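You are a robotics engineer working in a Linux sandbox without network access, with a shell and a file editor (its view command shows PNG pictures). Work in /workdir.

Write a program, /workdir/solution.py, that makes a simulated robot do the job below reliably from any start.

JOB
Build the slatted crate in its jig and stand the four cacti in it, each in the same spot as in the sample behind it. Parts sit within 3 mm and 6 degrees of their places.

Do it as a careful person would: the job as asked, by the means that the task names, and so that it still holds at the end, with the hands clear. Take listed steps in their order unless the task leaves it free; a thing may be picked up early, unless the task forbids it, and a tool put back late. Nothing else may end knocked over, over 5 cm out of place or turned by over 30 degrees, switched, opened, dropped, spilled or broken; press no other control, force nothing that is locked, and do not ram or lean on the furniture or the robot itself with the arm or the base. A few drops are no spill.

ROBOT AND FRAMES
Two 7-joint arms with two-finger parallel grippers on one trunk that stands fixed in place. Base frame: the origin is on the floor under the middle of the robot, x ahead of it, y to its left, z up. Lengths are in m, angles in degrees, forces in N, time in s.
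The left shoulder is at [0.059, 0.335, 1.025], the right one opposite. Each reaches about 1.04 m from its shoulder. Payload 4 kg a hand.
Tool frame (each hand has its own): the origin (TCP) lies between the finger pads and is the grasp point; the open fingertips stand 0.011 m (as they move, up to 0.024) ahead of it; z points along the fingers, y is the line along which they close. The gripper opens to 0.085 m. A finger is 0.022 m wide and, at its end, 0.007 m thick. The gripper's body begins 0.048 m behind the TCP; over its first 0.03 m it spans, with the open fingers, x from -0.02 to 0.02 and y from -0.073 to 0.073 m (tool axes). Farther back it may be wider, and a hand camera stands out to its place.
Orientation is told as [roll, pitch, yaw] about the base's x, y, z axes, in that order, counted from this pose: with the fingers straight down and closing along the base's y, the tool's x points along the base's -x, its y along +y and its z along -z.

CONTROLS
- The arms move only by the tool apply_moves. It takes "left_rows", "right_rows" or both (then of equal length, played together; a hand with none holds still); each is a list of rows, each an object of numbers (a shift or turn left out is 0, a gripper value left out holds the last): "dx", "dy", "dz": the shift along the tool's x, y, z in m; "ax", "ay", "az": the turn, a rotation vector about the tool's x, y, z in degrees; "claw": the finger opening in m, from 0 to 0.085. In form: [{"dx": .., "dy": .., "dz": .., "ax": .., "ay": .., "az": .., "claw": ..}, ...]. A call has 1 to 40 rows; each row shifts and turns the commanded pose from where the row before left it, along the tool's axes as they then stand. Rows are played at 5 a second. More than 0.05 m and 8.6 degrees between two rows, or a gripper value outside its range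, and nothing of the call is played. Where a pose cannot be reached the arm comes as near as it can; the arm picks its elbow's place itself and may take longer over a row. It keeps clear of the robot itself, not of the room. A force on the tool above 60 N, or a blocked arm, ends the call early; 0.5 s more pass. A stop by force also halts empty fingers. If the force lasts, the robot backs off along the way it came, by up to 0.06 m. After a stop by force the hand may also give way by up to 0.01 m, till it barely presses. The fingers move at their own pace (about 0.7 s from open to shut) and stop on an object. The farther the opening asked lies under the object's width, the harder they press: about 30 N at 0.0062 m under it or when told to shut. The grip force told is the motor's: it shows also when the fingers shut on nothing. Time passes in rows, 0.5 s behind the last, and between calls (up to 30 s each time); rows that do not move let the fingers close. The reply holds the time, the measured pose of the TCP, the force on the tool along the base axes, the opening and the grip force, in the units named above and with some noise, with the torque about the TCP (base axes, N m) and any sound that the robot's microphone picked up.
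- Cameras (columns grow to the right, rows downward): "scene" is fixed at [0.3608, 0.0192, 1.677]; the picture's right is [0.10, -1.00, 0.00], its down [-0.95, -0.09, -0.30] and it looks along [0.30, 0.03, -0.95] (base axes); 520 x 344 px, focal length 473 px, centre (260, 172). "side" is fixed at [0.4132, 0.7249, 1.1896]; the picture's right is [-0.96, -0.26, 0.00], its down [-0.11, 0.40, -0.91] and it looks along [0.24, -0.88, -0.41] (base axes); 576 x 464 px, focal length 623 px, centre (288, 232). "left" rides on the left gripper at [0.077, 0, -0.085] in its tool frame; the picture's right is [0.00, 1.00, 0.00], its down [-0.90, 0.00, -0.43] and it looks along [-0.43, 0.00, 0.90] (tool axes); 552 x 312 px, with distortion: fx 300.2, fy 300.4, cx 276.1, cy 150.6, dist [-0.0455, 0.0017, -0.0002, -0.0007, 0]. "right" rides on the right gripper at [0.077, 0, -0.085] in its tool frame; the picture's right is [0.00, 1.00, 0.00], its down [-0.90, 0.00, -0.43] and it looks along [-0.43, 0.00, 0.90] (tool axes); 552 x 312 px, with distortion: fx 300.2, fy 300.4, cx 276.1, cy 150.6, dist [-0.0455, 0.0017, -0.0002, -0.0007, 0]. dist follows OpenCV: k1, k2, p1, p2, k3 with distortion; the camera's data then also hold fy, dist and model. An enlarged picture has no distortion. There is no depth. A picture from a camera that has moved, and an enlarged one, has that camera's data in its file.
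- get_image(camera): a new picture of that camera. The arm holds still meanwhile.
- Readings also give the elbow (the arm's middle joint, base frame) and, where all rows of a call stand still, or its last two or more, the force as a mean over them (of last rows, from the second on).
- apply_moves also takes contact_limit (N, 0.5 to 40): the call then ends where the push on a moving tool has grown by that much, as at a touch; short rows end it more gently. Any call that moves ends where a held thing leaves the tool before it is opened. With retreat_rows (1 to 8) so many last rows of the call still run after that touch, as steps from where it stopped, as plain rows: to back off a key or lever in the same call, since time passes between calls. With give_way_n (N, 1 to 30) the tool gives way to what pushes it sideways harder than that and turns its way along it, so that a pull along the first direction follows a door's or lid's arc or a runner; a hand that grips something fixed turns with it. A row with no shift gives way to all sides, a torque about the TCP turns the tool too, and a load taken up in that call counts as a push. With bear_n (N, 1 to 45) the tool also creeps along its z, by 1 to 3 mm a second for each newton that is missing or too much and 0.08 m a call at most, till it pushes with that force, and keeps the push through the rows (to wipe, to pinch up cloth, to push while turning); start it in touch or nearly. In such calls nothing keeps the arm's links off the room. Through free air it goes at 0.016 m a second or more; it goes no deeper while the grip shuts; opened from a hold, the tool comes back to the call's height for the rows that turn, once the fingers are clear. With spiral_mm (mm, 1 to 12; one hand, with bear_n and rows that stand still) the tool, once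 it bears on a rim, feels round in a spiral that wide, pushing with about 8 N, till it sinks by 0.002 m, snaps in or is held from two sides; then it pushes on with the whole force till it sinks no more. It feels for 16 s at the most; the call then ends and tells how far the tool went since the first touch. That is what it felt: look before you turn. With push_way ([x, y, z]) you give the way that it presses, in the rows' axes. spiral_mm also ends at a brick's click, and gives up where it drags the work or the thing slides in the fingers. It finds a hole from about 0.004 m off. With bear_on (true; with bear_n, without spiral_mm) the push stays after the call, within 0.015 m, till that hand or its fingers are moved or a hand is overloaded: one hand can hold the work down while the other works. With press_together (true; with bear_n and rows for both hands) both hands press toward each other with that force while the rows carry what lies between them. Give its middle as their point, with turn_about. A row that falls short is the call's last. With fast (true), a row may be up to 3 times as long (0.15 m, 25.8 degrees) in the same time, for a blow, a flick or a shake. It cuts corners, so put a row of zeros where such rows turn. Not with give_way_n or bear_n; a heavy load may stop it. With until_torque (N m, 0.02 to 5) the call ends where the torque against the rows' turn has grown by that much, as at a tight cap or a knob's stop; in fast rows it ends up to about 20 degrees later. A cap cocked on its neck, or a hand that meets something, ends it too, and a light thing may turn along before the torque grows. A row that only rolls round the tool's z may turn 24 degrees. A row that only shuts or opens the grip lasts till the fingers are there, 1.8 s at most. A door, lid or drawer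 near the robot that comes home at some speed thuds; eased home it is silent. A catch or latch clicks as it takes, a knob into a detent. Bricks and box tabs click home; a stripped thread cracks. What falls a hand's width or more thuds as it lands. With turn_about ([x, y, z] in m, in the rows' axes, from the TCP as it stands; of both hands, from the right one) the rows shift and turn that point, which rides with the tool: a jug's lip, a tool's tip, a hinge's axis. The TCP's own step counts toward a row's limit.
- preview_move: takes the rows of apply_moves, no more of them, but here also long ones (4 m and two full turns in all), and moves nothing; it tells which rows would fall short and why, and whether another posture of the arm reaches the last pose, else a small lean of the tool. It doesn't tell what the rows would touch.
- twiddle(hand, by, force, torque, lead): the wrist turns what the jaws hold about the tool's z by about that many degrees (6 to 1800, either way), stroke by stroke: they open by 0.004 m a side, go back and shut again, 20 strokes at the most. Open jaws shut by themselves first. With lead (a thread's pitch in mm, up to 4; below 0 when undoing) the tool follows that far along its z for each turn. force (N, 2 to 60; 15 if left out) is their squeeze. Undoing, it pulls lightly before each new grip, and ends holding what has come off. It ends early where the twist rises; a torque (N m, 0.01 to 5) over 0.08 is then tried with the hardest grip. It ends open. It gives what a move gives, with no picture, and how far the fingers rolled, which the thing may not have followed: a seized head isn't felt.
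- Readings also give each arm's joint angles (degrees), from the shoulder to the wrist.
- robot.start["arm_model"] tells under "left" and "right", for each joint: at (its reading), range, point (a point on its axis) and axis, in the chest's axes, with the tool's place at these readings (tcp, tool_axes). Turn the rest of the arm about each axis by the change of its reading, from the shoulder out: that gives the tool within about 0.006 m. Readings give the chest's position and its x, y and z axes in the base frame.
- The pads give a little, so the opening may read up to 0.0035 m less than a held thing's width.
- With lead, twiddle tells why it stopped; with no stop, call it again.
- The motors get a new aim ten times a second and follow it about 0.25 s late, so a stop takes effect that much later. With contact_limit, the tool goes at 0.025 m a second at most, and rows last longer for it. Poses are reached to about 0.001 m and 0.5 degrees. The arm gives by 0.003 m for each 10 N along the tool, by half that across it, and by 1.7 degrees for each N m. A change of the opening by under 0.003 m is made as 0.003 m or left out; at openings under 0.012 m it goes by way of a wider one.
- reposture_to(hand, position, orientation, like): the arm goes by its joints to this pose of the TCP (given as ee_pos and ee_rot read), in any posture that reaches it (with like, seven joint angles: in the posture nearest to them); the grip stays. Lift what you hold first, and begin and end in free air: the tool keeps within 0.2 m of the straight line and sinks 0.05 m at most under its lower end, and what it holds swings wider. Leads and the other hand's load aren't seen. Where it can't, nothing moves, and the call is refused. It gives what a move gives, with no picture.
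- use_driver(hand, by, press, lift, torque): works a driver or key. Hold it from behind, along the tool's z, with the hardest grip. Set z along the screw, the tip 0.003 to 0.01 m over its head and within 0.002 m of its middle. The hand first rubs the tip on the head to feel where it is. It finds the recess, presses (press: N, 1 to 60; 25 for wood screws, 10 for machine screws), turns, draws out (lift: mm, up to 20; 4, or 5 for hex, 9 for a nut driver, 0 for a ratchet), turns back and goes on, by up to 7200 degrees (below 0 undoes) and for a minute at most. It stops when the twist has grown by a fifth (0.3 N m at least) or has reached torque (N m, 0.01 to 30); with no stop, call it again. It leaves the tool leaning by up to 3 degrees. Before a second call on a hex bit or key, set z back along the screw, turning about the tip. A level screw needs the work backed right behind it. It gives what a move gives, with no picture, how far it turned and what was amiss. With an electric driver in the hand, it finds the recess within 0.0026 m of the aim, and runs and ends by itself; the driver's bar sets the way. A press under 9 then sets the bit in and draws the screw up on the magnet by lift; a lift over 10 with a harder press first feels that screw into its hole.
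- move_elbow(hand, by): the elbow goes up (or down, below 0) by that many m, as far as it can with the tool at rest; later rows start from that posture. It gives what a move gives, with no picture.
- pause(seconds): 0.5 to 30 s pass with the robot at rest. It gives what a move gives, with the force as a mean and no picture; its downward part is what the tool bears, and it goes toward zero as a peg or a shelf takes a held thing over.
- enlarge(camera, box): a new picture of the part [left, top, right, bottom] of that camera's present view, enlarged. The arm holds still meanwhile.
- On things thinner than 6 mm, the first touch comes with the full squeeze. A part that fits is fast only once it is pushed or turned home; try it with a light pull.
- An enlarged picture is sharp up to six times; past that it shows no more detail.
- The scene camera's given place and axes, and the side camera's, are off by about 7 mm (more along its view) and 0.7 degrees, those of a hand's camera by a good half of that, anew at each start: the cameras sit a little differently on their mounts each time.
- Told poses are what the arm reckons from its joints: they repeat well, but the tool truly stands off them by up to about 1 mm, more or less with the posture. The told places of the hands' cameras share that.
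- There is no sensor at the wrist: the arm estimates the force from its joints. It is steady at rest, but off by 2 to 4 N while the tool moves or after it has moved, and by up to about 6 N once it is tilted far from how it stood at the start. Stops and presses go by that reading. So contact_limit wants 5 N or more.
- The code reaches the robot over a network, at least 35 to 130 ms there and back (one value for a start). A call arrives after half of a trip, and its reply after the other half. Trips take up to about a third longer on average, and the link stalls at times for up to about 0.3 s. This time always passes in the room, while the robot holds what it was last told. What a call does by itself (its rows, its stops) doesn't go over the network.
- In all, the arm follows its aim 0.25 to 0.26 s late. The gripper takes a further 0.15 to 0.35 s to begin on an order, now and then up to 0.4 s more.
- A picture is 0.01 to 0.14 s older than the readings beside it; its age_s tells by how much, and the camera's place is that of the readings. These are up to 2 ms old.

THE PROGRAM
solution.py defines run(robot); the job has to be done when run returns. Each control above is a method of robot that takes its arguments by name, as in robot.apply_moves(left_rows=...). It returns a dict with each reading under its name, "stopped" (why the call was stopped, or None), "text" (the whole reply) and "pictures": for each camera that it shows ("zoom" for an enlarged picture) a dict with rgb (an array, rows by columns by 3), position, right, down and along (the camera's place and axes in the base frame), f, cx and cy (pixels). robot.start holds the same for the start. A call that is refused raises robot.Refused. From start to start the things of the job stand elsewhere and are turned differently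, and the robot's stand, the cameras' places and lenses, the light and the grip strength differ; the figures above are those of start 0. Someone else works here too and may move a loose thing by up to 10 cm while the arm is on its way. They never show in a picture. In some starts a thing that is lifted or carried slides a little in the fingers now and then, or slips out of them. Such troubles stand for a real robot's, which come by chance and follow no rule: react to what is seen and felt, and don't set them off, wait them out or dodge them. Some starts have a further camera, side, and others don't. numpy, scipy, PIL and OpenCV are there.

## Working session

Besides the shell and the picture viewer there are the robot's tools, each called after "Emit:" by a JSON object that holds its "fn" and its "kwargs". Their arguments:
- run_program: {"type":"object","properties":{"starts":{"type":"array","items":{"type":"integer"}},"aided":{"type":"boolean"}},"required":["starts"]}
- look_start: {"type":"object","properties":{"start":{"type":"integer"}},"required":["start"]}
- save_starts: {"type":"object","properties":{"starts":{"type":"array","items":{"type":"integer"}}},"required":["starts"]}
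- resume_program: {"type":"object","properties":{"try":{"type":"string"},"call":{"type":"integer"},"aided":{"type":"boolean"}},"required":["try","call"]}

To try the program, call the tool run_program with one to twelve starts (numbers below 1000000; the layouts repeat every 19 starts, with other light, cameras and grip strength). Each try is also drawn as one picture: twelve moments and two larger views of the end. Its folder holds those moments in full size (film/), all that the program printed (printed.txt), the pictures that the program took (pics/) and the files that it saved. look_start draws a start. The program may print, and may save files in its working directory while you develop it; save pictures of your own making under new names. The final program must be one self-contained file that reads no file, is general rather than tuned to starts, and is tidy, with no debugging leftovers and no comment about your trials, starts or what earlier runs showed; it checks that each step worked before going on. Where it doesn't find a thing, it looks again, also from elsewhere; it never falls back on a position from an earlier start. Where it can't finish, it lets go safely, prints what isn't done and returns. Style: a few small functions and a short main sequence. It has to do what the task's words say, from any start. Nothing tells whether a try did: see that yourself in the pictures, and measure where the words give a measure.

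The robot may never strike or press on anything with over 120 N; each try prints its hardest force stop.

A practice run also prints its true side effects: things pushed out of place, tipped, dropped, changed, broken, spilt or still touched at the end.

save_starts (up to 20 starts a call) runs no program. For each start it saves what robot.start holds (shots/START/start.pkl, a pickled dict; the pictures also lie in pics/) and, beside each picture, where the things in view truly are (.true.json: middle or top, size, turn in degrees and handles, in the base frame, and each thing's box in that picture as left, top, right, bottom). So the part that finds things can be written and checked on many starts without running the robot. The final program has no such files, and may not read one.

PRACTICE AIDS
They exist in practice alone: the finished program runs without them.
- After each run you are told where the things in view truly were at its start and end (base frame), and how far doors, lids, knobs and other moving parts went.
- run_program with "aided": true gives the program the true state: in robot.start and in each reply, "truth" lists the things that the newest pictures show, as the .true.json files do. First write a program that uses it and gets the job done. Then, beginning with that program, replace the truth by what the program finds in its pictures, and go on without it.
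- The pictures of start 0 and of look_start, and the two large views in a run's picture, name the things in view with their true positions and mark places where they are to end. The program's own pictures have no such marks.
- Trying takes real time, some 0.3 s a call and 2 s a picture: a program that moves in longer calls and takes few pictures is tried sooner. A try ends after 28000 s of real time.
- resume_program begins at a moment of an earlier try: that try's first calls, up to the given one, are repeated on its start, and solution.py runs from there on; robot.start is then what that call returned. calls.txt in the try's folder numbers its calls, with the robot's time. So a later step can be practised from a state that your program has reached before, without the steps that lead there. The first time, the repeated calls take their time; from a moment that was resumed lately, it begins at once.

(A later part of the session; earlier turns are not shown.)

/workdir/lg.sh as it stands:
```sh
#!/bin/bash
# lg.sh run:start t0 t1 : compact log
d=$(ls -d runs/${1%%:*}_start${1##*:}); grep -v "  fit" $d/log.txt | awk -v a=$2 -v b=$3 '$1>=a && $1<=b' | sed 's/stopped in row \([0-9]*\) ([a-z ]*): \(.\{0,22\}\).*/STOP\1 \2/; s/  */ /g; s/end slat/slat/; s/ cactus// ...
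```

Emit:
{"fn": "run_program", "kwargs": {"starts": [232,233,234,235,236,237]}}

```text
start 232: the program ran to its end; ended at 1266 s after 783 calls; force stops 0; side effects: none; picture: runs/070_start232/film.png
truly, at the start (base frame, m): slatted crate side middle [0.726, -0.235, 0.769], turned -90.0 degrees; slatted crate side middle [0.774, -0.235, 0.769], turned -90.0 degrees; eared end slat middle [0.626, 0.181, 0.744], turned -90.0 degrees; eared end slat middle [0.626, 0.145, 0.744], turned -90.0 degrees; eared end slat middle [0.626, 0.109, 0.744], turned -90.0 degrees; eared end slat middle [0.74, 0.181, 0.744], turned -90.0 degrees; eared end slat middle [0.74, 0.145, 0.744], turned -90.0 degrees; eared end slat middle [0.74, 0.109, 0.744], turned -90.0 degrees; big potted barrel cactus middle [0.639, -0.251, 0.76], turned -42.0 degrees; big potted cluster cactus middle [0.559, -0.261, 0.77], turned 113.0 degrees; big potted saguaro cactus middle [0.588, -0.169, 0.777], turned -29.0 degrees; big potted column cactus middle [0.914, -0.162, 0.772], turned -148.0 degrees; dresser cornice middle [0.537, 0.35, 0.739], turned -90.0 degrees; dresser shelf middle [0.601, 0.335, 0.748], turned -90.0 degrees; dresser shelf middle [0.659, 0.335, 0.748], turned -90.0 degrees; plate rack middle [0.74, 0.335, 0.787], turned -90.0 degrees
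truly, at the end (base frame, m): slatted crate side middle [0.634, -0.041, 0.773], turned 90.0 degrees; slatted crate side middle [0.723, -0.041, 0.773], turned -90.0 degrees; eared end slat middle [0.678, -0.099, 0.795], turned -90.0 degrees; eared end slat middle [0.678, -0.099, 0.776], turned -90.0 degrees; eared end slat middle [0.679, -0.099, 0.757], turned -90.0 degrees; eared end slat middle [0.679, 0.017, 0.795], turned -90.0 degrees; eared end slat middle [0.679, 0.017, 0.776], turned -90.0 degrees; eared end slat middle [0.679, 0.017, 0.757], turned -90.0 degrees; big potted barrel cactus middle [0.66, -0.018, 0.769], turned -73.0 degrees; big potted cluster cactus middle [0.662, -0.065, 0.779], turned 124.0 degrees; big potted saguaro cactus middle [0.696, -0.019, 0.786], turned -34.0 degrees; big potted column cactus middle [0.697, -0.064, 0.781], turned -168.0 degrees; dresser cornice middle [0.537, 0.35, 0.739], turned -90.0 degrees; dresser shelf middle [0.601, 0.335, 0.748], turned -90.0 degrees; dresser shelf middle [0.659, 0.335, 0.748], turned -90.0 degrees; dresser base middle [0.668, 0.525, 0.765], turned -90.0 degrees
end slat: it slipped out of the fingers

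start 233: the program ran to its end; ended at 4221 s after 2448 calls; force stops 0; side effects: none; picture: runs/070_start233/film.png
truly, at the start (base frame, m): slatted crate side middle [0.726, -0.135, 0.769], turned -90.0 degrees; slatted crate side middle [0.774, -0.135, 0.769], turned -90.0 degrees; eared end slat middle [0.626, 0.281, 0.744], turned -90.0 degrees; eared end slat middle [0.626, 0.245, 0.744], turned -90.0 degrees; eared end slat middle [0.626, 0.209, 0.744], turned -90.0 degrees; eared end slat middle [0.74, 0.281, 0.744], turned -90.0 degrees; eared end slat middle [0.74, 0.245, 0.744], turned -90.0 degrees; eared end slat middle [0.74, 0.209, 0.744], turned -90.0 degrees; big potted barrel cactus middle [0.599, -0.036, 0.76], turned -99.0 degrees; big potted cluster cactus middle [0.542, -0.222, 0.77], turned -105.0 degrees; big potted saguaro cactus middle [0.536, -0.162, 0.777], turned -160.0 degrees; big potted column cactus middle [0.611, 0.174, 0.772], turned 138.0 degrees; dresser shelf middle [0.601, 0.435, 0.748], turned -90.0 degrees; dresser cornice middle [0.537, 0.45, 0.739], turned -90.0 degrees; dresser shelf middle [0.659, 0.435, 0.748], turned -90.0 degrees; plate rack middle [0.74, 0.435, 0.787], turned -90.0 degrees
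truly, at the end (base frame, m): slatted crate side middle [0.635, 0.059, 0.773], turned 90.0 degrees; slatted crate side middle [0.723, 0.059, 0.773], turned -90.0 degrees; eared end slat middle [0.626, 0.281, 0.744], turned -90.0 degrees; eared end slat middle [0.626, 0.245, 0.744], turned -90.0 degrees; eared end slat middle [0.679, 0.001, 0.758], turned -90.0 degrees; eared end slat middle [0.74, 0.281, 0.744], turned -90.0 degrees; eared end slat middle [0.74, 0.245, 0.744], turned -90.0 degrees; eared end slat middle [0.74, 0.209, 0.744], turned -90.0 degrees; big potted barrel cactus middle [0.514, -0.07, 0.76], turned -101.0 degrees; big potted cluster cactus middle [0.542, -0.222, 0.77], turned -105.0 degrees; big potted saguaro cactus middle [0.536, -0.162, 0.777], turned -160.0 degrees; big potted column cactus middle [0.529, 0.059, 0.772], turned 143.0 degrees; dresser cornice middle [0.537, 0.45, 0.739], turned -90.0 degrees; dresser shelf middle [0.601, 0.435, 0.748], turned -90.0 degrees; dresser shelf middle [0.659, 0.435, 0.748], turned -90.0 degrees; plate rack middle [0.74, 0.435, 0.787], turned -90.0 degrees
end slat: it is not where it was seen
end slat: it cannot be made out clearly
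end slat: it is not where it was seen
end slat: there is no room to take it
end slat: it is not where it was seen
end slat: there is no room to take it
end slat: it is not where it was seen
end slat: there is no room to take it
end slat: it is not where it was seen
end slat: there is no room to take it
end slat: there is no room to take it
end slat: there is no room to take it
end slat: there is no room to take it
end slat: it is not where it was seen
end slat: there is no room to take it
end slat: there is no room to take it
end slat: it is not where it was seen
Stopped, as the end slat could not be put in its place. Not done: end slat, end slat, end slat, end slat, end slat, end slat, barrel cactus, column cactus, cluster cactus, saguaro cactus.

start 234: the program ran to its end; ended at 1701 s after 1045 calls; force stops 0; side effects: none; picture: runs/070_start234/film.png
truly, at the start (base frame, m): slatted crate side middle [0.726, -0.235, 0.769], turned -90.0 degrees; slatted crate side middle [0.774, -0.235, 0.769], turned -90.0 degrees; eared end slat middle [0.626, 0.181, 0.744], turned -90.0 degrees; eared end slat middle [0.626, 0.145, 0.744], turned -90.0 degrees; eared end slat middle [0.626, 0.109, 0.744], turned -90.0 degrees; eared end slat middle [0.74, 0.181, 0.744], turned -90.0 degrees; eared end slat middle [0.74, 0.145, 0.744], turned -90.0 degrees; eared end slat middle [0.74, 0.109, 0.744], turned -90.0 degrees; big potted barrel cactus middle [0.761, -0.087, 0.76], turned -64.0 degrees; big potted cluster cactus middle [0.625, -0.25, 0.77], turned 29.0 degrees; big potted saguaro cactus middle [0.507, -0.221, 0.777], turned 47.0 degrees; big potted column cactus middle [0.567, -0.017, 0.772], turned -119.0 degrees; dresser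 cornice middle [0.537, 0.35, 0.739], turned -90.0 degrees; dresser shelf middle [0.601, 0.335, 0.748], turned -90.0 degrees; dresser shelf middle [0.659, 0.335, 0.748], turned -90.0 degrees; plate rack middle [0.74, 0.335, 0.787], turned -90.0 degrees
truly, at the end (base frame, m): slatted crate side middle [0.634, -0.041, 0.773], turned 90.0 degrees; slatted crate side middle [0.722, -0.041, 0.773], turned -90.0 degrees; eared end slat middle [0.678, -0.099, 0.795], turned -90.0 degrees; eared end slat middle [0.679, -0.099, 0.776], turned -90.0 degrees; eared end slat middle [0.678, -0.099, 0.757], turned -91.0 degrees; eared end slat middle [0.679, 0.017, 0.795], turned -90.0 degrees; eared end slat middle [0.679, 0.017, 0.776], turned -90.0 degrees; eared end slat middle [0.679, 0.017, 0.757], turned -90.0 degrees; big potted barrel cactus middle [0.661, -0.018, 0.769], turned -66.0 degrees; big potted cluster cactus middle [0.661, -0.064, 0.779], turned 3.0 degrees; big potted saguaro cactus middle [0.696, -0.017, 0.786], turned -2.0 degrees; big potted column cactus middle [0.695, -0.065, 0.781], turned -123.0 degrees; dresser cornice middle [0.537, 0.35, 0.739], turned -90.0 degrees; dresser shelf middle [0.601, 0.335, 0.748], turned -90.0 degrees; dresser shelf middle [0.659, 0.335, 0.748], turned -90.0 degrees; dresser base middle [0.668, 0.525, 0.765], turned -90.0 degrees
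end slat: it slipped out of the fingers
end slat: it is not where it was seen
end slat: it slipped out of the fingers
end slat: it is not where it was seen
end slat: the fingers did not get hold of it
end slat: it had to be drawn clear

start 235: the program ran to its end; ended at 1220 s after 750 calls; force stops 0; side effects: none; picture: runs/070_start235/film.png
truly, at the start (base frame, m): slatted crate side middle [0.727, -0.235, 0.769], turned -90.0 degrees; slatted crate side middle [0.775, -0.235, 0.769], turned -90.0 degrees; eared end slat middle [0.626, 0.181, 0.744], turned -90.0 degrees; eared end slat middle [0.626, 0.145, 0.744], turned -90.0 degrees; eared end slat middle [0.626, 0.109, 0.744], turned -90.0 degrees; eared end slat middle [0.74, 0.181, 0.744], turned -90.0 degrees; eared end slat middle [0.74, 0.145, 0.744], turned -90.0 degrees; eared end slat middle [0.74, 0.109, 0.744], turned -90.0 degrees; big potted barrel cactus middle [0.529, -0.092, 0.76], turned 3.0 degrees; big potted cluster cactus middle [0.653, -0.175, 0.77], turned -149.0 degrees; big potted saguaro cactus middle [0.519, -0.03, 0.777], turned -167.0 degrees; big potted column cactus middle [0.566, 0.032, 0.772], turned -39.0 degrees; dresser cornice middle [0.537, 0.35, 0.739], turned -90.0 degrees; dresser shelf middle [0.601, 0.335, 0.748], turned -90.0 degrees; dresser shelf middle [0.659, 0.335, 0.748], turned -90.0 degrees; plate rack middle [0.74, 0.335, 0.787], turned -90.0 degrees
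truly, at the end (base frame, m): slatted crate side middle [0.634, -0.04, 0.773], turned 90.0 degrees; slatted crate side middle [0.722, -0.039, 0.773], turned -90.0 degrees; eared end slat middle [0.678, -0.098, 0.795], turned -90.0 degrees; eared end slat middle [0.678, -0.097, 0.776], turned -90.0 degrees; eared end slat middle [0.678, -0.097, 0.757], turned -90.0 degrees; eared end slat middle [0.677, 0.018, 0.795], turned -90.0 degrees; eared end slat middle [0.677, 0.018, 0.776], turned -90.0 degrees; eared end slat middle [0.677, 0.018, 0.757], turned -90.0 degrees; big potted barrel cactus middle [0.66, -0.017, 0.769], turned -6.0 degrees; big potted cluster cactus middle [0.66, -0.064, 0.779], turned 177.0 degrees; big potted saguaro cactus middle [0.695, -0.017, 0.786], turned -178.0 degrees; big potted column cactus middle [0.695, -0.063, 0.781], turned -62.0 degrees; dresser cornice middle [0.537, 0.35, 0.739], turned -90.0 degrees; dresser shelf middle [0.601, 0.335, 0.748], turned -90.0 degrees; dresser shelf middle [0.659, 0.335, 0.748], turned -90.0 degrees; dresser base middle [0.668, 0.525, 0.765], turned -90.0 degrees

start 236: the program ran to its end; ended at 1316 s after 811 calls; force stops 0; side effects: none; picture: runs/070_start236/film.png
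truly, at the start (base frame, m): slatted crate side middle [0.726, -0.185, 0.769], turned -90.0 degrees; slatted crate side middle [0.774, -0.185, 0.769], turned -90.0 degrees; eared end slat middle [0.626, 0.231, 0.744], turned -90.0 degrees; eared end slat middle [0.626, 0.195, 0.744], turned -90.0 degrees; eared end slat middle [0.626, 0.159, 0.744], turned -90.0 degrees; eared end slat middle [0.74, 0.231, 0.744], turned -90.0 degrees; eared end slat middle [0.74, 0.195, 0.744], turned -90.0 degrees; eared end slat middle [0.74, 0.159, 0.744], turned -90.0 degrees; big potted barrel cactus middle [0.635, -0.131, 0.76], turned -179.0 degrees; big potted cluster cactus middle [0.617, 0.126, 0.77], turned -68.0 degrees; big potted saguaro cactus middle [0.533, 0.009, 0.777], turned 163.0 degrees; big potted column cactus middle [0.572, -0.192, 0.772], turned 77.0 degrees; dresser cornice middle [0.537, 0.4, 0.739], turned -90.0 degrees; dresser shelf middle [0.601, 0.385, 0.748], turned -90.0 degrees; dresser shelf middle [0.659, 0.385, 0.748], turned -90.0 degrees; plate rack middle [0.74, 0.385, 0.787], turned -90.0 degrees
truly, at the end (base frame, m): slatted crate side middle [0.633, 0.009, 0.773], turned 90.0 degrees; slatted crate side middle [0.722, 0.01, 0.773], turned -90.0 degrees; eared end slat middle [0.677, -0.049, 0.795], turned -90.0 degrees; eared end slat middle [0.677, -0.049, 0.776], turned -90.0 degrees; eared end slat middle [0.678, -0.049, 0.757], turned -90.0 degrees; eared end slat middle [0.677, 0.068, 0.795], turned -90.0 degrees; eared end slat middle [0.677, 0.067, 0.776], turned -90.0 degrees; eared end slat middle [0.677, 0.067, 0.757], turned -90.0 degrees; big potted barrel cactus middle [0.659, 0.033, 0.769], turned -167.0 degrees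; big potted cluster cactus middle [0.661, -0.014, 0.779], turned -97.0 degrees; big potted saguaro cactus middle [0.694, 0.032, 0.786], turned 157.0 degrees; big potted column cactus middle [0.696, -0.012, 0.781], turned 93.0 degrees; dresser cornice middle [0.537, 0.4, 0.739], turned -90.0 degrees; dresser shelf middle [0.601, 0.385, 0.748], turned -90.0 degrees; dresser shelf middle [0.659, 0.385, 0.748], turned -90.0 degrees; plate rack middle [0.74, 0.385, 0.787], turned -90.0 degrees

start 237: the program ran to its end; ended at 1307 s after 791 calls; force stops 0; side effects: none; picture: runs/070_start237/film.png
truly, at the start (base frame, m): slatted crate side middle [0.726, -0.235, 0.769], turned -90.0 degrees; slatted crate side middle [0.774, -0.235, 0.769], turned -90.0 degrees; eared end slat middle [0.626, 0.181, 0.744], turned -90.0 degrees; eared end slat middle [0.626, 0.145, 0.744], turned -90.0 degrees; eared end slat middle [0.626, 0.109, 0.744], turned -90.0 degrees; eared end slat middle [0.74, 0.181, 0.744], turned -90.0 degrees; eared end slat middle [0.74, 0.145, 0.744], turned -90.0 degrees; eared end slat middle [0.74, 0.109, 0.744], turned -90.0 degrees; big potted barrel cactus middle [0.584, -0.305, 0.76], turned -123.0 degrees; big potted cluster cactus middle [0.571, -0.186, 0.77], turned -105.0 degrees; big potted saguaro cactus middle [0.814, -0.275, 0.777], turned -178.0 degrees; big potted column cactus middle [0.547, 0.017, 0.772], turned -18.0 degrees; dresser cornice middle [0.537, 0.35, 0.739], turned -90.0 degrees; dresser shelf middle [0.601, 0.335, 0.748], turned -90.0 degrees; dresser shelf middle [0.659, 0.335, 0.748], turned -90.0 degrees
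truly, at the end (base frame, m): slatted crate side middle [0.635, -0.04, 0.773], turned 90.0 degrees; slatted crate side middle [0.723, -0.041, 0.773], turned -90.0 degrees; eared end slat middle [0.678, -0.099, 0.795], turned -90.0 degrees; eared end slat middle [0.679, -0.099, 0.776], turned -90.0 degrees; eared end slat middle [0.679, -0.098, 0.757], turned -90.0 degrees; eared end slat middle [0.679, 0.017, 0.795], turned -90.0 degrees; eared end slat middle [0.679, 0.017, 0.776], turned -90.0 degrees; eared end slat middle [0.679, 0.017, 0.757], turned -90.0 degrees; big potted barrel cactus middle [0.661, -0.016, 0.769], turned -146.0 degrees; big potted cluster cactus middle [0.661, -0.064, 0.779], turned -90.0 degrees; big potted saguaro cactus middle [0.697, -0.016, 0.786], turned 178.0 degrees; big potted column cactus middle [0.697, -0.063, 0.781], turned -46.0 degrees; dresser cornice middle [0.537, 0.35, 0.739], turned -90.0 degrees; dresser shelf middle [0.601, 0.335, 0.748], turned -90.0 degrees; dresser shelf middle [0.659, 0.335, 0.748], turned -90.0 degrees; dresser base middle [0.668, 0.525, 0.765], turned -90.0 degrees
```

```bash
cd /workdir && ls runs | tail -8 && cat runs/070_start233/printed.txt && ls runs/070_start233/pics | wc -l && head -c 1500 lg2.py && cat contact.py
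```

```text
068_start227
069_start227
070_start232
070_start233
070_start234
070_start235
070_start236
070_start237
end slat: it is not where it was seen
end slat: it cannot be made out clearly
end slat: it is not where it was seen
end slat: there is no room to take it
end slat: it is not where it was seen
end slat: there is no room to take it
end slat: it is not where it was seen
end slat: there is no room to take it
end slat: it is not where it was seen
end slat: there is no room to take it
end slat: there is no room to take it
end slat: there is no room to take it
end slat: there is no room to take it
end slat: it is not where it was seen
end slat: there is no room to take it
end slat: there is no room to take it
end slat: it is not where it was seen
Stopped, as the end slat could not be put in its place. Not done: end slat, end slat, end slat, end slat, end slat, end slat, barrel cactus, column cactus, cluster cactus, saguaro cactus.
940
# compact log with only the best of each group of measure fits
import sys,re,subprocess
out=subprocess.run(['./lg.sh']+sys.argv[1:4]+['L[0-9]* sight\\|lean'],capture_output=True,text=True).stdout.split('\n'); buf=[]
def flush():
    if buf: print(re.sub(r' measure \[\d+, \d+\]',' m%d'%len(buf),max(buf,key=lambda l:float(l.split('] ')[2].split()[0])))); buf.clear()
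for l in out:
    if ' measure ' in l:
        if buf and buf[0].split('] ')[0].split('[')[1]!=l.split('] ')[0].split('[')[1]: flush()
        buf.append(l)
    else: flush(); print(l.replace('the force on the tool',''))
import sys,glob,os,re,cv2,numpy as np
d=sys.argv[1]; lo,hi=int(sys.argv[2]),int(sys.argv[3]); w=int(sys.argv[4]); cols=int(sys.argv[5])
fs=sorted((int(os.path.basename(f).split('_')[0]),f) for f in glob.glob(d+'/pics/*zoom.png'))
fs=[(n,f) for n,f in fs if lo<=n<=hi]
if len(sys.argv)>6: keep=set(map(int,sys.argv[6:])); fs=[(n,f) for n,f in fs if n in keep]
ims=[]
for n,f in fs:
    im=cv2.imread(f); im=cv2.resize(im,(w,int(w*312/552)),interpolation=cv2.INTER_AREA if w<im.shape[1] else cv2.INTER_CUBIC); cv2.putText(im,str(n),(2,14),0,0.5,(0,255,255),1); ims.append(im)
while len(ims)%cols: ims.append(ims[0]*0)
cv2.imwrite(os.environ.get('O','v/a.png'),np.vstack([np.hstack(ims[i:i+cols]) for i in range(0,len(ims),cols)])); print([n for n,f in fs])
```

View /workdir/runs/070_start233/film.png

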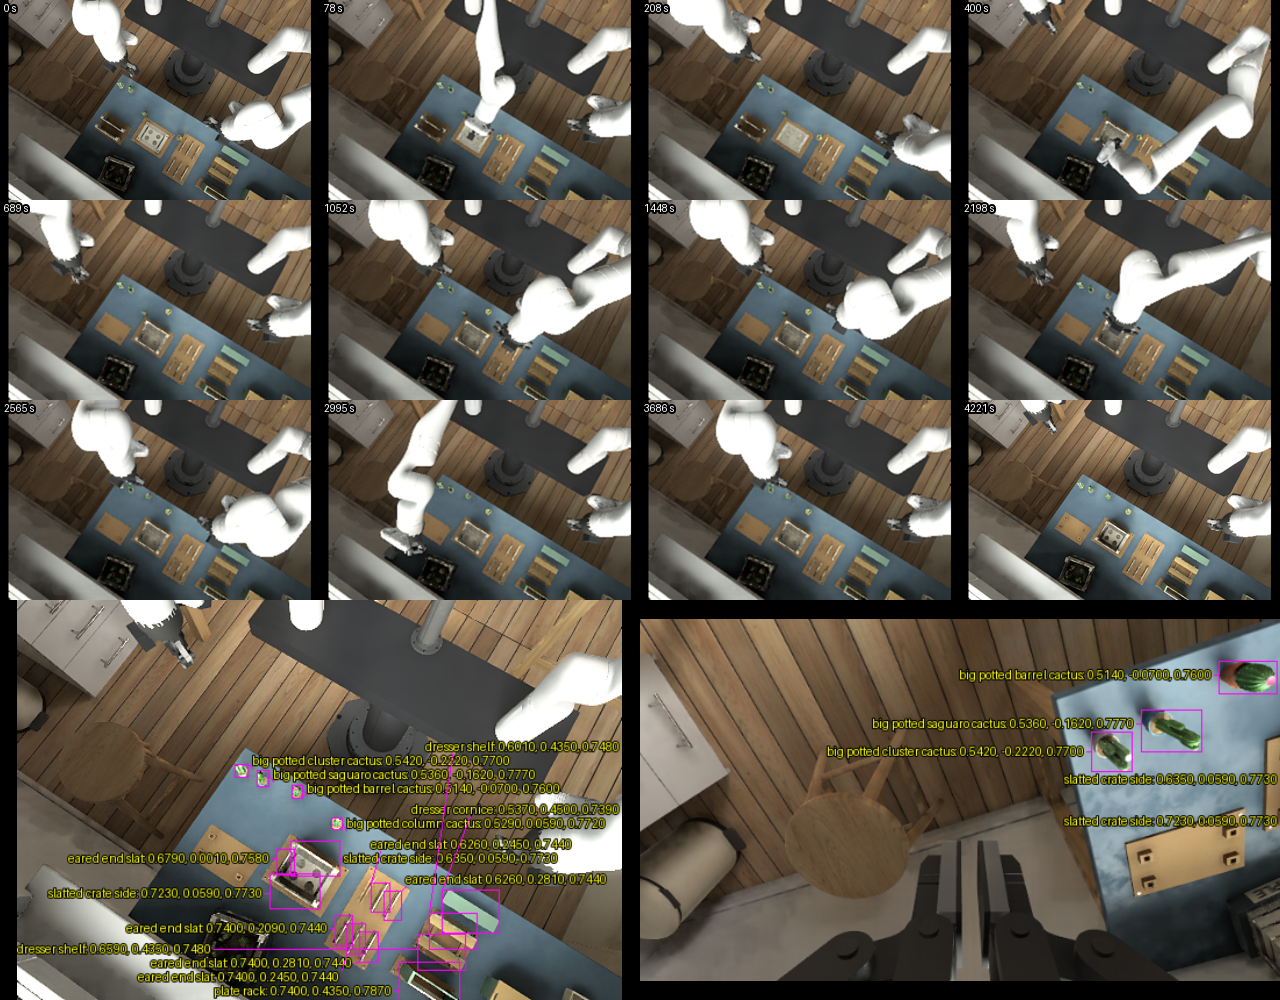

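Emit:
{"fn": "run_program", "kwargs": {"starts": [238,239,240,241]}}

```text
start 238: the program ran to its end; ended at 1260 s after 771 calls; force stops 0; side effects: none; picture: runs/071_start238/film.png
truly, at the start (base frame, m): slatted crate side middle [0.727, -0.185, 0.769], turned -90.0 degrees; slatted crate side middle [0.775, -0.185, 0.769], turned -90.0 degrees; eared end slat middle [0.626, 0.231, 0.744], turned -90.0 degrees; eared end slat middle [0.626, 0.195, 0.744], turned -90.0 degrees; eared end slat middle [0.626, 0.159, 0.744], turned -90.0 degrees; eared end slat middle [0.74, 0.231, 0.744], turned -90.0 degrees; eared end slat middle [0.74, 0.195, 0.744], turned -90.0 degrees; eared end slat middle [0.74, 0.159, 0.744], turned -90.0 degrees; big potted barrel cactus middle [0.575, -0.066, 0.76], turned 19.0 degrees; big potted cluster cactus middle [0.818, -0.238, 0.77], turned 112.0 degrees; big potted saguaro cactus middle [0.655, -0.151, 0.777], turned 90.0 degrees; big potted column cactus middle [0.549, 0.038, 0.772], turned 141.0 degrees; dresser cornice middle [0.537, 0.4, 0.739], turned -90.0 degrees; dresser shelf middle [0.601, 0.385, 0.748], turned -90.0 degrees; dresser shelf middle [0.659, 0.385, 0.748], turned -90.0 degrees; plate rack middle [0.74, 0.385, 0.787], turned -90.0 degrees
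truly, at the end (base frame, m): slatted crate side middle [0.635, 0.01, 0.773], turned 90.0 degrees; slatted crate side middle [0.723, 0.01, 0.773], turned -90.0 degrees; eared end slat middle [0.679, -0.048, 0.795], turned -90.0 degrees; eared end slat middle [0.679, -0.048, 0.776], turned -90.0 degrees; eared end slat middle [0.679, -0.048, 0.757], turned -90.0 degrees; eared end slat middle [0.679, 0.068, 0.795], turned -90.0 degrees; eared end slat middle [0.679, 0.068, 0.776], turned -90.0 degrees; eared end slat middle [0.679, 0.068, 0.757], turned -90.0 degrees; big potted barrel cactus middle [0.661, 0.034, 0.769], turned 61.0 degrees; big potted cluster cactus middle [0.662, -0.013, 0.779], turned 142.0 degrees; big potted saguaro cactus middle [0.697, 0.033, 0.786], turned 0.0 degrees; big potted column cactus middle [0.697, -0.013, 0.781], turned 156.0 degrees; dresser cornice middle [0.537, 0.4, 0.739], turned -90.0 degrees; dresser shelf middle [0.601, 0.385, 0.748], turned -90.0 degrees; dresser shelf middle [0.659, 0.385, 0.748], turned -90.0 degrees; plate rack middle [0.74, 0.385, 0.787], turned -90.0 degrees
end slat: it slipped out of the fingers

start 239: the program ran to its end; ended at 215 s after 153 calls; force stops 0; side effects: none; picture: runs/071_start239/film.png
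truly, at the start (base frame, m): slatted crate side middle [0.726, -0.235, 0.769], turned -90.0 degrees; slatted crate side middle [0.774, -0.235, 0.769], turned -90.0 degrees; eared end slat middle [0.626, 0.181, 0.744], turned -90.0 degrees; eared end slat middle [0.626, 0.145, 0.744], turned -90.0 degrees; eared end slat middle [0.626, 0.109, 0.744], turned -90.0 degrees; eared end slat middle [0.74, 0.181, 0.744], turned -90.0 degrees; eared end slat middle [0.74, 0.145, 0.744], turned -90.0 degrees; eared end slat middle [0.74, 0.109, 0.744], turned -90.0 degrees; big potted barrel cactus middle [0.578, -0.314, 0.76], turned 58.0 degrees; big potted cluster cactus middle [0.86, -0.258, 0.77], turned -117.0 degrees; big potted saguaro cactus middle [0.596, -0.184, 0.777], turned 79.0 degrees; big potted column cactus middle [0.584, -0.251, 0.772], turned -154.0 degrees; crate floor middle [0.678, -0.04, 0.742], turned -90.0 degrees; dresser cornice middle [0.537, 0.35, 0.739], turned -90.0 degrees; dresser shelf middle [0.601, 0.335, 0.748], turned -90.0 degrees; dresser shelf middle [0.659, 0.335, 0.748], turned -90.0 degrees
truly, at the end (base frame, m): slatted crate side middle [0.726, -0.235, 0.769], turned -90.0 degrees; slatted crate side middle [0.774, -0.235, 0.769], turned -90.0 degrees; eared end slat middle [0.626, 0.181, 0.744], turned -90.0 degrees; eared end slat middle [0.626, 0.145, 0.744], turned -90.0 degrees; eared end slat middle [0.626, 0.109, 0.744], turned -90.0 degrees; eared end slat middle [0.74, 0.181, 0.744], turned -90.0 degrees; eared end slat middle [0.74, 0.145, 0.744], turned -90.0 degrees; eared end slat middle [0.74, 0.109, 0.744], turned -90.0 degrees; big potted barrel cactus middle [0.578, -0.314, 0.76], turned 58.0 degrees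; big potted cluster cactus middle [0.86, -0.258, 0.77], turned -117.0 degrees; big potted saguaro cactus middle [0.596, -0.184, 0.777], turned 79.0 degrees; big potted column cactus middle [0.584, -0.251, 0.772], turned -154.0 degrees; dresser cornice middle [0.537, 0.35, 0.739], turned -90.0 degrees; dresser shelf middle [0.601, 0.335, 0.748], turned -90.0 degrees; dresser shelf middle [0.659, 0.335, 0.748], turned -90.0 degrees; dresser base middle [0.668, 0.525, 0.765], turned -90.0 degrees
Stopped, as the sample cannot be read. Not done: side, side, end slat, end slat, end slat, end slat, end slat, end slat.

start 240: the program ran to its end; ended at 1151 s after 727 calls; force stops 0; side effects: none; picture: runs/071_start240/film.png
truly, at the start (base frame, m): slatted crate side middle [0.726, -0.185, 0.769], turned -90.0 degrees; slatted crate side middle [0.774, -0.185, 0.769], turned -90.0 degrees; eared end slat middle [0.626, 0.231, 0.744], turned -90.0 degrees; eared end slat middle [0.626, 0.195, 0.744], turned -90.0 degrees; eared end slat middle [0.626, 0.159, 0.744], turned -90.0 degrees; eared end slat middle [0.74, 0.231, 0.744], turned -90.0 degrees; eared end slat middle [0.74, 0.195, 0.744], turned -90.0 degrees; eared end slat middle [0.74, 0.159, 0.744], turned -90.0 degrees; big potted barrel cactus middle [0.528, 0.078, 0.76], turned 15.0 degrees; big potted cluster cactus middle [0.812, -0.24, 0.77], turned 93.0 degrees; big potted saguaro cactus middle [0.684, -0.217, 0.777], turned -132.0 degrees; big potted column cactus middle [0.552, -0.102, 0.772], turned 99.0 degrees; dresser shelf middle [0.601, 0.385, 0.748], turned -90.0 degrees; dresser cornice middle [0.537, 0.4, 0.739], turned -90.0 degrees; dresser shelf middle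 [0.659, 0.385, 0.748], turned -90.0 degrees; crate floor middle [0.678, 0.01, 0.742], turned -90.0 degrees
truly, at the end (base frame, m): slatted crate side middle [0.634, 0.009, 0.773], turned 90.0 degrees; slatted crate side middle [0.722, 0.009, 0.773], turned -90.0 degrees; eared end slat middle [0.678, -0.049, 0.795], turned -90.0 degrees; eared end slat middle [0.678, -0.049, 0.776], turned -90.0 degrees; eared end slat middle [0.678, -0.049, 0.757], turned -90.0 degrees; eared end slat middle [0.678, 0.067, 0.795], turned -90.0 degrees; eared end slat middle [0.679, 0.067, 0.776], turned -90.0 degrees; eared end slat middle [0.679, 0.067, 0.757], turned -90.0 degrees; big potted barrel cactus middle [0.661, 0.032, 0.769], turned -1.0 degrees; big potted cluster cactus middle [0.661, -0.015, 0.779], turned 52.0 degrees; big potted saguaro cactus middle [0.696, 0.033, 0.786], turned 180.0 degrees; big potted column cactus middle [0.695, -0.014, 0.781], turned 89.0 degrees; dresser cornice middle [0.537, 0.4, 0.739], turned -90.0 degrees; dresser shelf middle [0.601, 0.385, 0.748], turned -90.0 degrees; dresser shelf middle [0.659, 0.385, 0.748], turned -90.0 degrees; plate rack middle [0.74, 0.385, 0.787], turned -90.0 degrees

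start 241: the program ran to its end; ended at 1349 s after 832 calls; force stops 0; side effects: none; picture: runs/071_start241/film.png
truly, at the start (base frame, m): slatted crate side middle [0.726, -0.135, 0.769], turned -90.0 degrees; slatted crate side middle [0.774, -0.135, 0.769], turned -90.0 degrees; eared end slat middle [0.626, 0.281, 0.744], turned -90.0 degrees; eared end slat middle [0.626, 0.245, 0.744], turned -90.0 degrees; eared end slat middle [0.626, 0.209, 0.744], turned -90.0 degrees; eared end slat middle [0.74, 0.281, 0.744], turned -90.0 degrees; eared end slat middle [0.74, 0.245, 0.744], turned -90.0 degrees; eared end slat middle [0.74, 0.209, 0.744], turned -90.0 degrees; big potted barrel cactus middle [0.578, -0.056, 0.76], turned -24.0 degrees; big potted cluster cactus middle [0.629, -0.205, 0.77], turned 1.0 degrees; big potted saguaro cactus middle [0.818, -0.124, 0.777], turned -106.0 degrees; big potted column cactus middle [0.758, -0.246, 0.772], turned -147.0 degrees; dresser shelf middle [0.601, 0.435, 0.748], turned -90.0 degrees; dresser cornice middle [0.537, 0.45, 0.739], turned -90.0 degrees; dresser shelf middle [0.659, 0.435, 0.748], turned -90.0 degrees; plate rack middle [0.74, 0.435, 0.787], turned -90.0 degrees
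truly, at the end (base frame, m): slatted crate side middle [0.635, 0.06, 0.773], turned 90.0 degrees; slatted crate side middle [0.723, 0.06, 0.773], turned -90.0 degrees; eared end slat middle [0.678, 0.002, 0.795], turned -90.0 degrees; eared end slat middle [0.678, 0.002, 0.776], turned -90.0 degrees; eared end slat middle [0.678, 0.002, 0.757], turned -90.0 degrees; eared end slat middle [0.679, 0.118, 0.795], turned -90.0 degrees; eared end slat middle [0.679, 0.118, 0.776], turned -90.0 degrees; eared end slat middle [0.679, 0.118, 0.757], turned -90.0 degrees; big potted barrel cactus middle [0.662, 0.084, 0.769], turned -29.0 degrees; big potted cluster cactus middle [0.661, 0.036, 0.779], turned 3.0 degrees; big potted saguaro cactus middle [0.695, 0.083, 0.786], turned -179.0 degrees; big potted column cactus middle [0.695, 0.037, 0.781], turned -141.0 degrees; dresser cornice middle [0.537, 0.45, 0.739], turned -90.0 degrees; dresser shelf middle [0.601, 0.435, 0.748], turned -90.0 degrees; dresser shelf middle [0.659, 0.435, 0.748], turned -90.0 degrees; plate rack middle [0.74, 0.435, 0.787], turned -90.0 degrees
```

```bash
cd /workdir && mkdir -p src_071 && cp src/*.py src_071/ && cp solution.py solution_071.py && ls runs/071_start239/pics | tail -30 && python3 contact.py runs/071_start239 100 200 552 3 && cat src/z_debug.py && cat mkt.sh
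```

```text
115_zoom.json
115_zoom.png
120_zoom.json
120_zoom.png
122_zoom.json
122_zoom.png
131_zoom.json
131_zoom.png
133_zoom.json
133_zoom.png
138_zoom.json
138_zoom.png
140_zoom.json
140_zoom.png
149_zoom.json
149_zoom.png
151_zoom.json
151_zoom.png
155_zoom.json
155_zoom.png
158_zoom.json
158_zoom.png
167_zoom.json
167_zoom.png
169_zoom.json
169_zoom.png
173_zoom.json
173_zoom.png
175_zoom.json
175_zoom.png
[102, 104, 113, 115, 120, 122, 131, 133, 138, 140, 149, 151, 155, 158, 167, 169, 173, 175]


# ======== debug wrapper (not part of the final file)
import pickle, time, traceback, os
_log = open('log.txt', 'w'); _n = [0]; _truth = {}; _t = [0.0]; _pic = [0]
np.set_printoptions(precision=1, suppress=True, linewidth=200)
def LOG(*a):
    print('%5.0f' % _t[0], *a, file=_log); _log.flush()
def _six(p): return np.r_[p[:3, 3], angles(p)]
class _Robot:
    def __init__(s, r): s.r = r; s.start = r.start; s.Refused = r.Refused; s.calls = 0; s.note(r.start)
    def note(s, o):
        if 'time' in o: _t[0] = o['time']
        if 'truth' in o:
            _truth['now'] = o['truth']
            for x in o['truth']:
                if 'cactus' in x['name']:
                    c = 1000 * np.array(x['centre']); old = _truth.get(x['name']); _truth[x['name']] = c
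                    if old is not None and norm(old - c) > 4 and x['foot_top_z'][0] < 0.735: LOG('MOVED', x['name'], old, c, 'tilt', x['tilt'])
    def __getattr__(s, name):
        def call(**k):
            try: o = getattr(s.r, name)(**k)
            except Exception as e:
                LOG('REFUSED', name, str(e)[:300]); raise
            s.calls += 1; s.note(o); _pic[0] = s.calls
            if name not in ('enlarge', 'pause'):
                h = 'left' if 'left_rows' in k or k.get('hand') == 'left' else 'right'
                head = ' | '.join(l for l in o['text'].split('\n') if l.strip() and not l.startswith(('time', 'left_', 'right_', 'chest', 'left joints', 'right joints')))
                if name != 'apply_moves' or o['stopped'] or 'contact_limit' in k or 'bear_n' in k or 'claw' in k[h + '_rows'][0] and 'dx' not in k[h + '_rows'][0] or len(head) > 60:
                    LOG('  #%d' % s.calls, name[:5], h[0], k.get('contact_limit', ''), (1000 * np.array(o[h + '_ee_pos'])), 'F', o[h + '_wrist_force'], 'w %.1f' % (1000 * o[h + '_gripper_width']), 'g', o[h + '_grasp_force'], o['stopped'] or '', head[:400], o[h + '_joint angles'] if 'reach' in head else '')
            return o
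        return call
_View = View.__init__
def _vi(s, *a):
    _View(s, *a); s.id = _pic[0]; s._hands = a[2]
View.__init__ = _vi
def _dump(v): return dict(id=v.id, told=v.told, pose=v.pose.copy(), f=v.f, centre=v.centre, free=np.packbits(v.free), hands=v._hands, screens=v.screens)
_rec = []; _extra = []
_locate = locate
def locate(views, model, guess, spread, pivot=None):
    t = time.time(); pose, score = _locate(views, model, guess, spread, pivot)
    import sys
    f = sys._getframe(1); who = f.f_code.co_name
    if who == '<listcomp>' and f.f_back.f_code.co_name != 'fit_cactus': f = f.f_back; who = f.f_code.co_name
    if who == 'fit_held': who = 'measure'
    if who == 'standing': f = f.f_back; who = f.f_code.co_name if f.f_code.co_name != '<listcomp>' else 'fit_standing'
    if who not in ('fit_cactus', 'calibrate', 'fit_standing', 'fit_fallen', 'fit_lying', 'fit_floor', '<genexpr>') and f.f_back.f_code.co_name != 'fit_floor' and f.f_back.f_code.co_name != 'fit_cactus':
        part = f.f_locals.get('part'); part = f.f_locals.get('side', part); isp = part is not None and model in (part.model, part.outline, part.shape)
        pv = guess if pivot is None else pivot
        extra = ''
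        if isp and 'now' in _truth:
            mid = carry(pose, [(0, 0, 0)])[0]; key = part.name.split()[0] if 'cactus' in part.name else part.name
            c = [x for x in _truth['now'] if key in x['name'] and 'dresser' not in x['name']]
            if c:
                x = min(c, key=lambda x: norm(1000 * np.array(x['centre'][:2]) - mid[:2]))
                extra = 'true %s top %.0f yaw %s tilt %s' % (1000 * np.array(x['centre']), 1000 * x['foot_top_z'][1], x['yaw'], x['tilt'])
        LOG('  L%d' % len(_rec), who[:7], [v.id for v in views], part.name if isp else 'marks', 'd', _six(inv(pv) @ pose @ inv(guess) @ pv), '%.2f' % score, _six(pose) if isp else '', extra)
        _rec.append(dict(views=[_dump(v) for v in views], guess=guess, pose=pose, spread=spread, pivot=pivot, name=part.name if isp else 'marks',
                         traces=[(tr[0].id, tr[0].pixels(carry(pose, tr[2])).astype('f4')) for tr in traced(views, model, pose)], truth=_truth.get('now')))
    return pose, score
_fit = fit_cactus; _fits = []
def fit_cactus(views, kind, spot, w):
    name = [k for k in KINDS if KINDS[k] is kind][0]
    r = _fit(views, kind, spot, w); r[1] > 0.4 and LOG('  fit', [v.id for v in views], spot[:2], name, _six(r[0])[[0, 1, 5]], '%.2f' % r[1])
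    _fits.append(dict(views=[_dump(v) for v in views], spot=spot, name=name, truth=_truth.get('now'))); return r
_best = best_plan
def best_plan(hands, part, *a, **k):
    t = time.time(); p = _best(hands, part, *a, **k)
    LOG('plan', part.name, *(('%.1f' % p.cost, p.hand.name, p.hand.turn_of(part.pose @ p.grip.pose), p.hand.turn_of(p.goal @ p.grip.pose), p.grip.width, p.goal[:3, 3]) if p else [None]), '%.1fs' % (time.time() - t)); return p
_resc = Job.best_rescue
def _resc2(job, part, place):
    global best_plan
    t = time.time(); keep = best_plan; best_plan = _best; r = _resc(job, part, place); best_plan = keep
    if r and r[2].hand is r[0]: LOG('rescue direct', r[0].name, 'w', r[1].width, _six(part.pose @ r[1].pose), 'to', _six(r[2].goal @ r[1].pose))
    elif r:
        m = meeting(r[0], r[1], r[2].grip, place)[0]
        LOG('rescue', r[0].name, 'w', r[1].width, _six(part.pose @ r[1].pose), 'meet', _six(m @ r[1].pose), _six(m @ r[2].grip.pose), '%.1fs' % (time.time() - t))
    else: LOG('rescue None')
    return r
Job.best_rescue = _resc2
def _near(part, p):
    key = part.name.split()[0] if 'cactus' in part.name else part.name
    c = [x for x in _truth.get('now', []) if key in x['name'] and 'dresser' not in x['name']]
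    if not c or p is None: return ''
    x = min(c, key=lambda x: norm(1000 * np.array(x['centre']) - (p @ part.middle)[:3, 3]))
    return 'mid %s tilt %.0f true %s tilt %s' % ((p @ part.middle)[:3, 3], np.degrees(np.arccos(np.clip(p[2, 2], -1, 1))), 1000 * np.array(x['centre']), x['tilt'])
def _wrapfit(name):
    f = globals()[name]
    def g(views, part, guess):
        p, s = f(views, part, guess); LOG('fallen', name[4:], 'X%d' % len(_extra), part.name, (guess @ part.middle)[:3, 3], _near(part, p), '%.2f' % s)
        _extra.append(dict(name=part.name, how=name, guess=guess, spot=(guess @ part.middle)[:3, 3], pose=p, views=[_dump(v) for v in views], truth=_truth.get('now'))); return p, s
    globals()[name] = g
_wrapfit('fit_fallen')
_leads = Job.leads
def _leads2(s, part):
    _extra.append(dict(name=part.name, how='leads', scan=[_dump(v) for v in s.views], earlier=[_dump(v) for v in s.before if hasattr(v, 'id')], first=[_dump(v) for v in s.first_views if hasattr(v, 'id')], truth=_truth.get('now'), state=pickle.dumps(_state(s))))
    LOG('leads X%d' % (len(_extra) - 1), [(x['name'][-10:], x['centre'], x['tilt']) for x in _truth.get('now', []) if x['tilt'] > 3 and 'dresser' not in x['name']])
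    return _leads(s, part)
Job.leads = _leads2
def _wrap(name):
    f = globals()[name]
    def g(*a):
        r = f(*a); LOG(name, *[(_six(x) if getattr(x, 'shape', 0) == (4, 4) else x) for x in (r if isinstance(r, tuple) else [r])]); return r
    globals()[name] = g
for _k in ('find_fixture', 'find_sample', 'best_order', 'calibrate', 'fit_floor'): _wrap(_k)
_print = print
def print(*a, **k):
    _print(*a, **k)
    if 'file' not in k: LOG('PRINT', *a)
import copy
_states = {}
def _bare(r): return {k: v for k, v in r.items() if k not in ('pictures', 'truth')}
def _state(job):
    hs = []
    for h in job.hands:
        lens = copy.copy(h.lens); lens.rgb = lens.shades = lens.colours = lens.free = None; lens.white = lens.white.astype('u1') * 0
        hs.append(dict(name=h.name, reading=_bare(h.reading), side=h.side, aim=h.aim, shoulder=h.shoulder, mount=h.mount, camera=h.camera, lens=dict(lens.__dict__)))
    return dict(hands=hs, start=_bare(job.hands[0].robot.start), crate=job.crate, sample=job.sample,
                parts=[(type(p).__name__, p.name, p.pose, p.seat, p.done) for p in job.parts], fixtures=job.fixtures)
_go_at = Job.go_at
def _go(s, part):
    if 'views' not in _states: _states['views'] = pickle.dumps([(cv2.imencode('.jpg', v.rgb.astype('u1'), [1, 97])[1].tobytes(), _dump(v)) for v in s.first_views])
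    n = s.hands[0].robot.calls; _states[n] = pickle.dumps(_state(s)); LOG('state', n, part.name)
    return _go_at(s, part)
Job.go_at = _go
def _restore(robot, blob):
    st = pickle.loads(blob); job = Job.__new__(Job); robot.start = st['start']; robot.calls = _CALL; job.hands = []
    for d in st['hands']:
        h = Hand.__new__(Hand); h.__dict__.update(d); h.robot = robot; h.load = None
        h.lens = View.__new__(View); h.lens.__dict__.update(d['lens']); job.hands.append(h)
    job.hands = tuple(job.hands); job.hands[0].other, job.hands[1].other = job.hands[::-1]
    job.crate, job.sample, job.views, job.parts, job.fixtures = st['crate'], st['sample'], [], [], st.get('fixtures'); job.first_views = []
    for jpg, v in pickle.loads(_VIEWS) if '_VIEWS' in globals() else []:
        t = v['told']; job.first_views.append(View(dict(rgb=cv2.imdecode(np.frombuffer(jpg, 'u1'), 1), right=t[:3, 0], down=t[:3, 1], along=t[:3, 2], position=t[:3, 3] / 1000, f=v['f'], cx=v['centre'][0] + .5, cy=v['centre'][1] + .5), inv(t) @ v['pose'], v['hands']))
    job.views = job.first_views; job.before = []
    if job.first_views and job.first_views[0].pose[0, 3] > job.first_views[2].pose[0, 3]: job.first_views = job.first_views[2:] + job.first_views[:2]
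    for cls, name, pose, seat, done in st['parts']:
        p = Cactus(name.split()[0], seat) if cls == 'Cactus' else globals()[cls](name, pose, seat)
        p.pose, p.done = pose, done; job.parts.append(p)
    job.fixtures = _regrow(job.fixtures)
    if job.fixtures is None:
        y = job.crate[1, 3]; job.fixtures = [shifted(job.crate, JIG_BULK), shifted(frame(683, y + 185, TABLE), SLAT_RACK_BULK), shifted(frame(752, y - 195, TABLE), SIDE_RACK_BULK)]
    return job
def _regrow(fx):
    if fx is None or len(fx[0]) == len(JIG_BULK): return fx
    old = [np.r_[block((-68, -85, -12), (68, 85, -12), 10)], block((-109, -57, 5), (109, 57, 5), 10), block((-49, -78, 5), (49, 78, 5), 10)]; out = []
    for f, o, n in zip(fx, old, (JIG_BULK, SLAT_RACK_BULK, SIDE_RACK_BULK)):
        a, b = o[:, :3], f[:len(o), :3]; R = Rotation.align_vectors(b - b.mean(0), a - a.mean(0))[0].as_matrix(); T = np.eye(4); T[:3, :3] = R; T[:3, 3] = b.mean(0) - R @ a.mean(0); out.append(shifted(T, n))
    return out
_run = run
def run(robot):
    t = time.time()
    try: _run(_Robot(robot))
    except Exception:
        LOG(traceback.format_exc()); raise
    finally:
        pickle.dump(dict(rec=_rec, fits=_fits, states=_states, extra=_extra), open('rec.pkl', 'wb')); LOG('real time %.0f' % (time.time() - t))
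_end = _run
def _run(robot):
    _end(robot)
    seen = {}
    for r in _rec:
        for x in r['truth'] or []:
            if 'side' in x['name'] or 'floor' in x['name']: seen[(x['name'], x['centre'][0] > 0.68 and 'side' in x['name'])] = x
    LOG('END', [(x['name'][-5:], x['centre'], x['tilt']) for x in seen.values()])
#!/bin/bash
# mkt.sh test.py [run:start call] : solution = final + debug + test (with a saved state)
cd /workdir; ./mk.sh >/dev/null
if [ -n "$2" ]; then python3 - "$2" "$3" >> solution.py <<'P'
import sys,glob,pickle,base64,zlib
d=glob.glob('runs/'+sys.argv[1].replace(':','*_start'))[0]; S=pickle.load(open(d+'/rec.pkl','rb'))['states']
print('_AT = 0'); print('_CALL =', sys.argv[2])
print('import base64, zlib\n_STATE = zlib.decompress(base64.b64decode(%r))'%base64.b64encode(zlib.compress(S[int(sys.argv[2])])))
if 'views' in S: print('_VIEWS = base64.b64decode(%r)'%base64.b64encode(S['views']))
P
fi
cat $1 >> solution.py; python3 -m py_compile solution.py && echo ok
```

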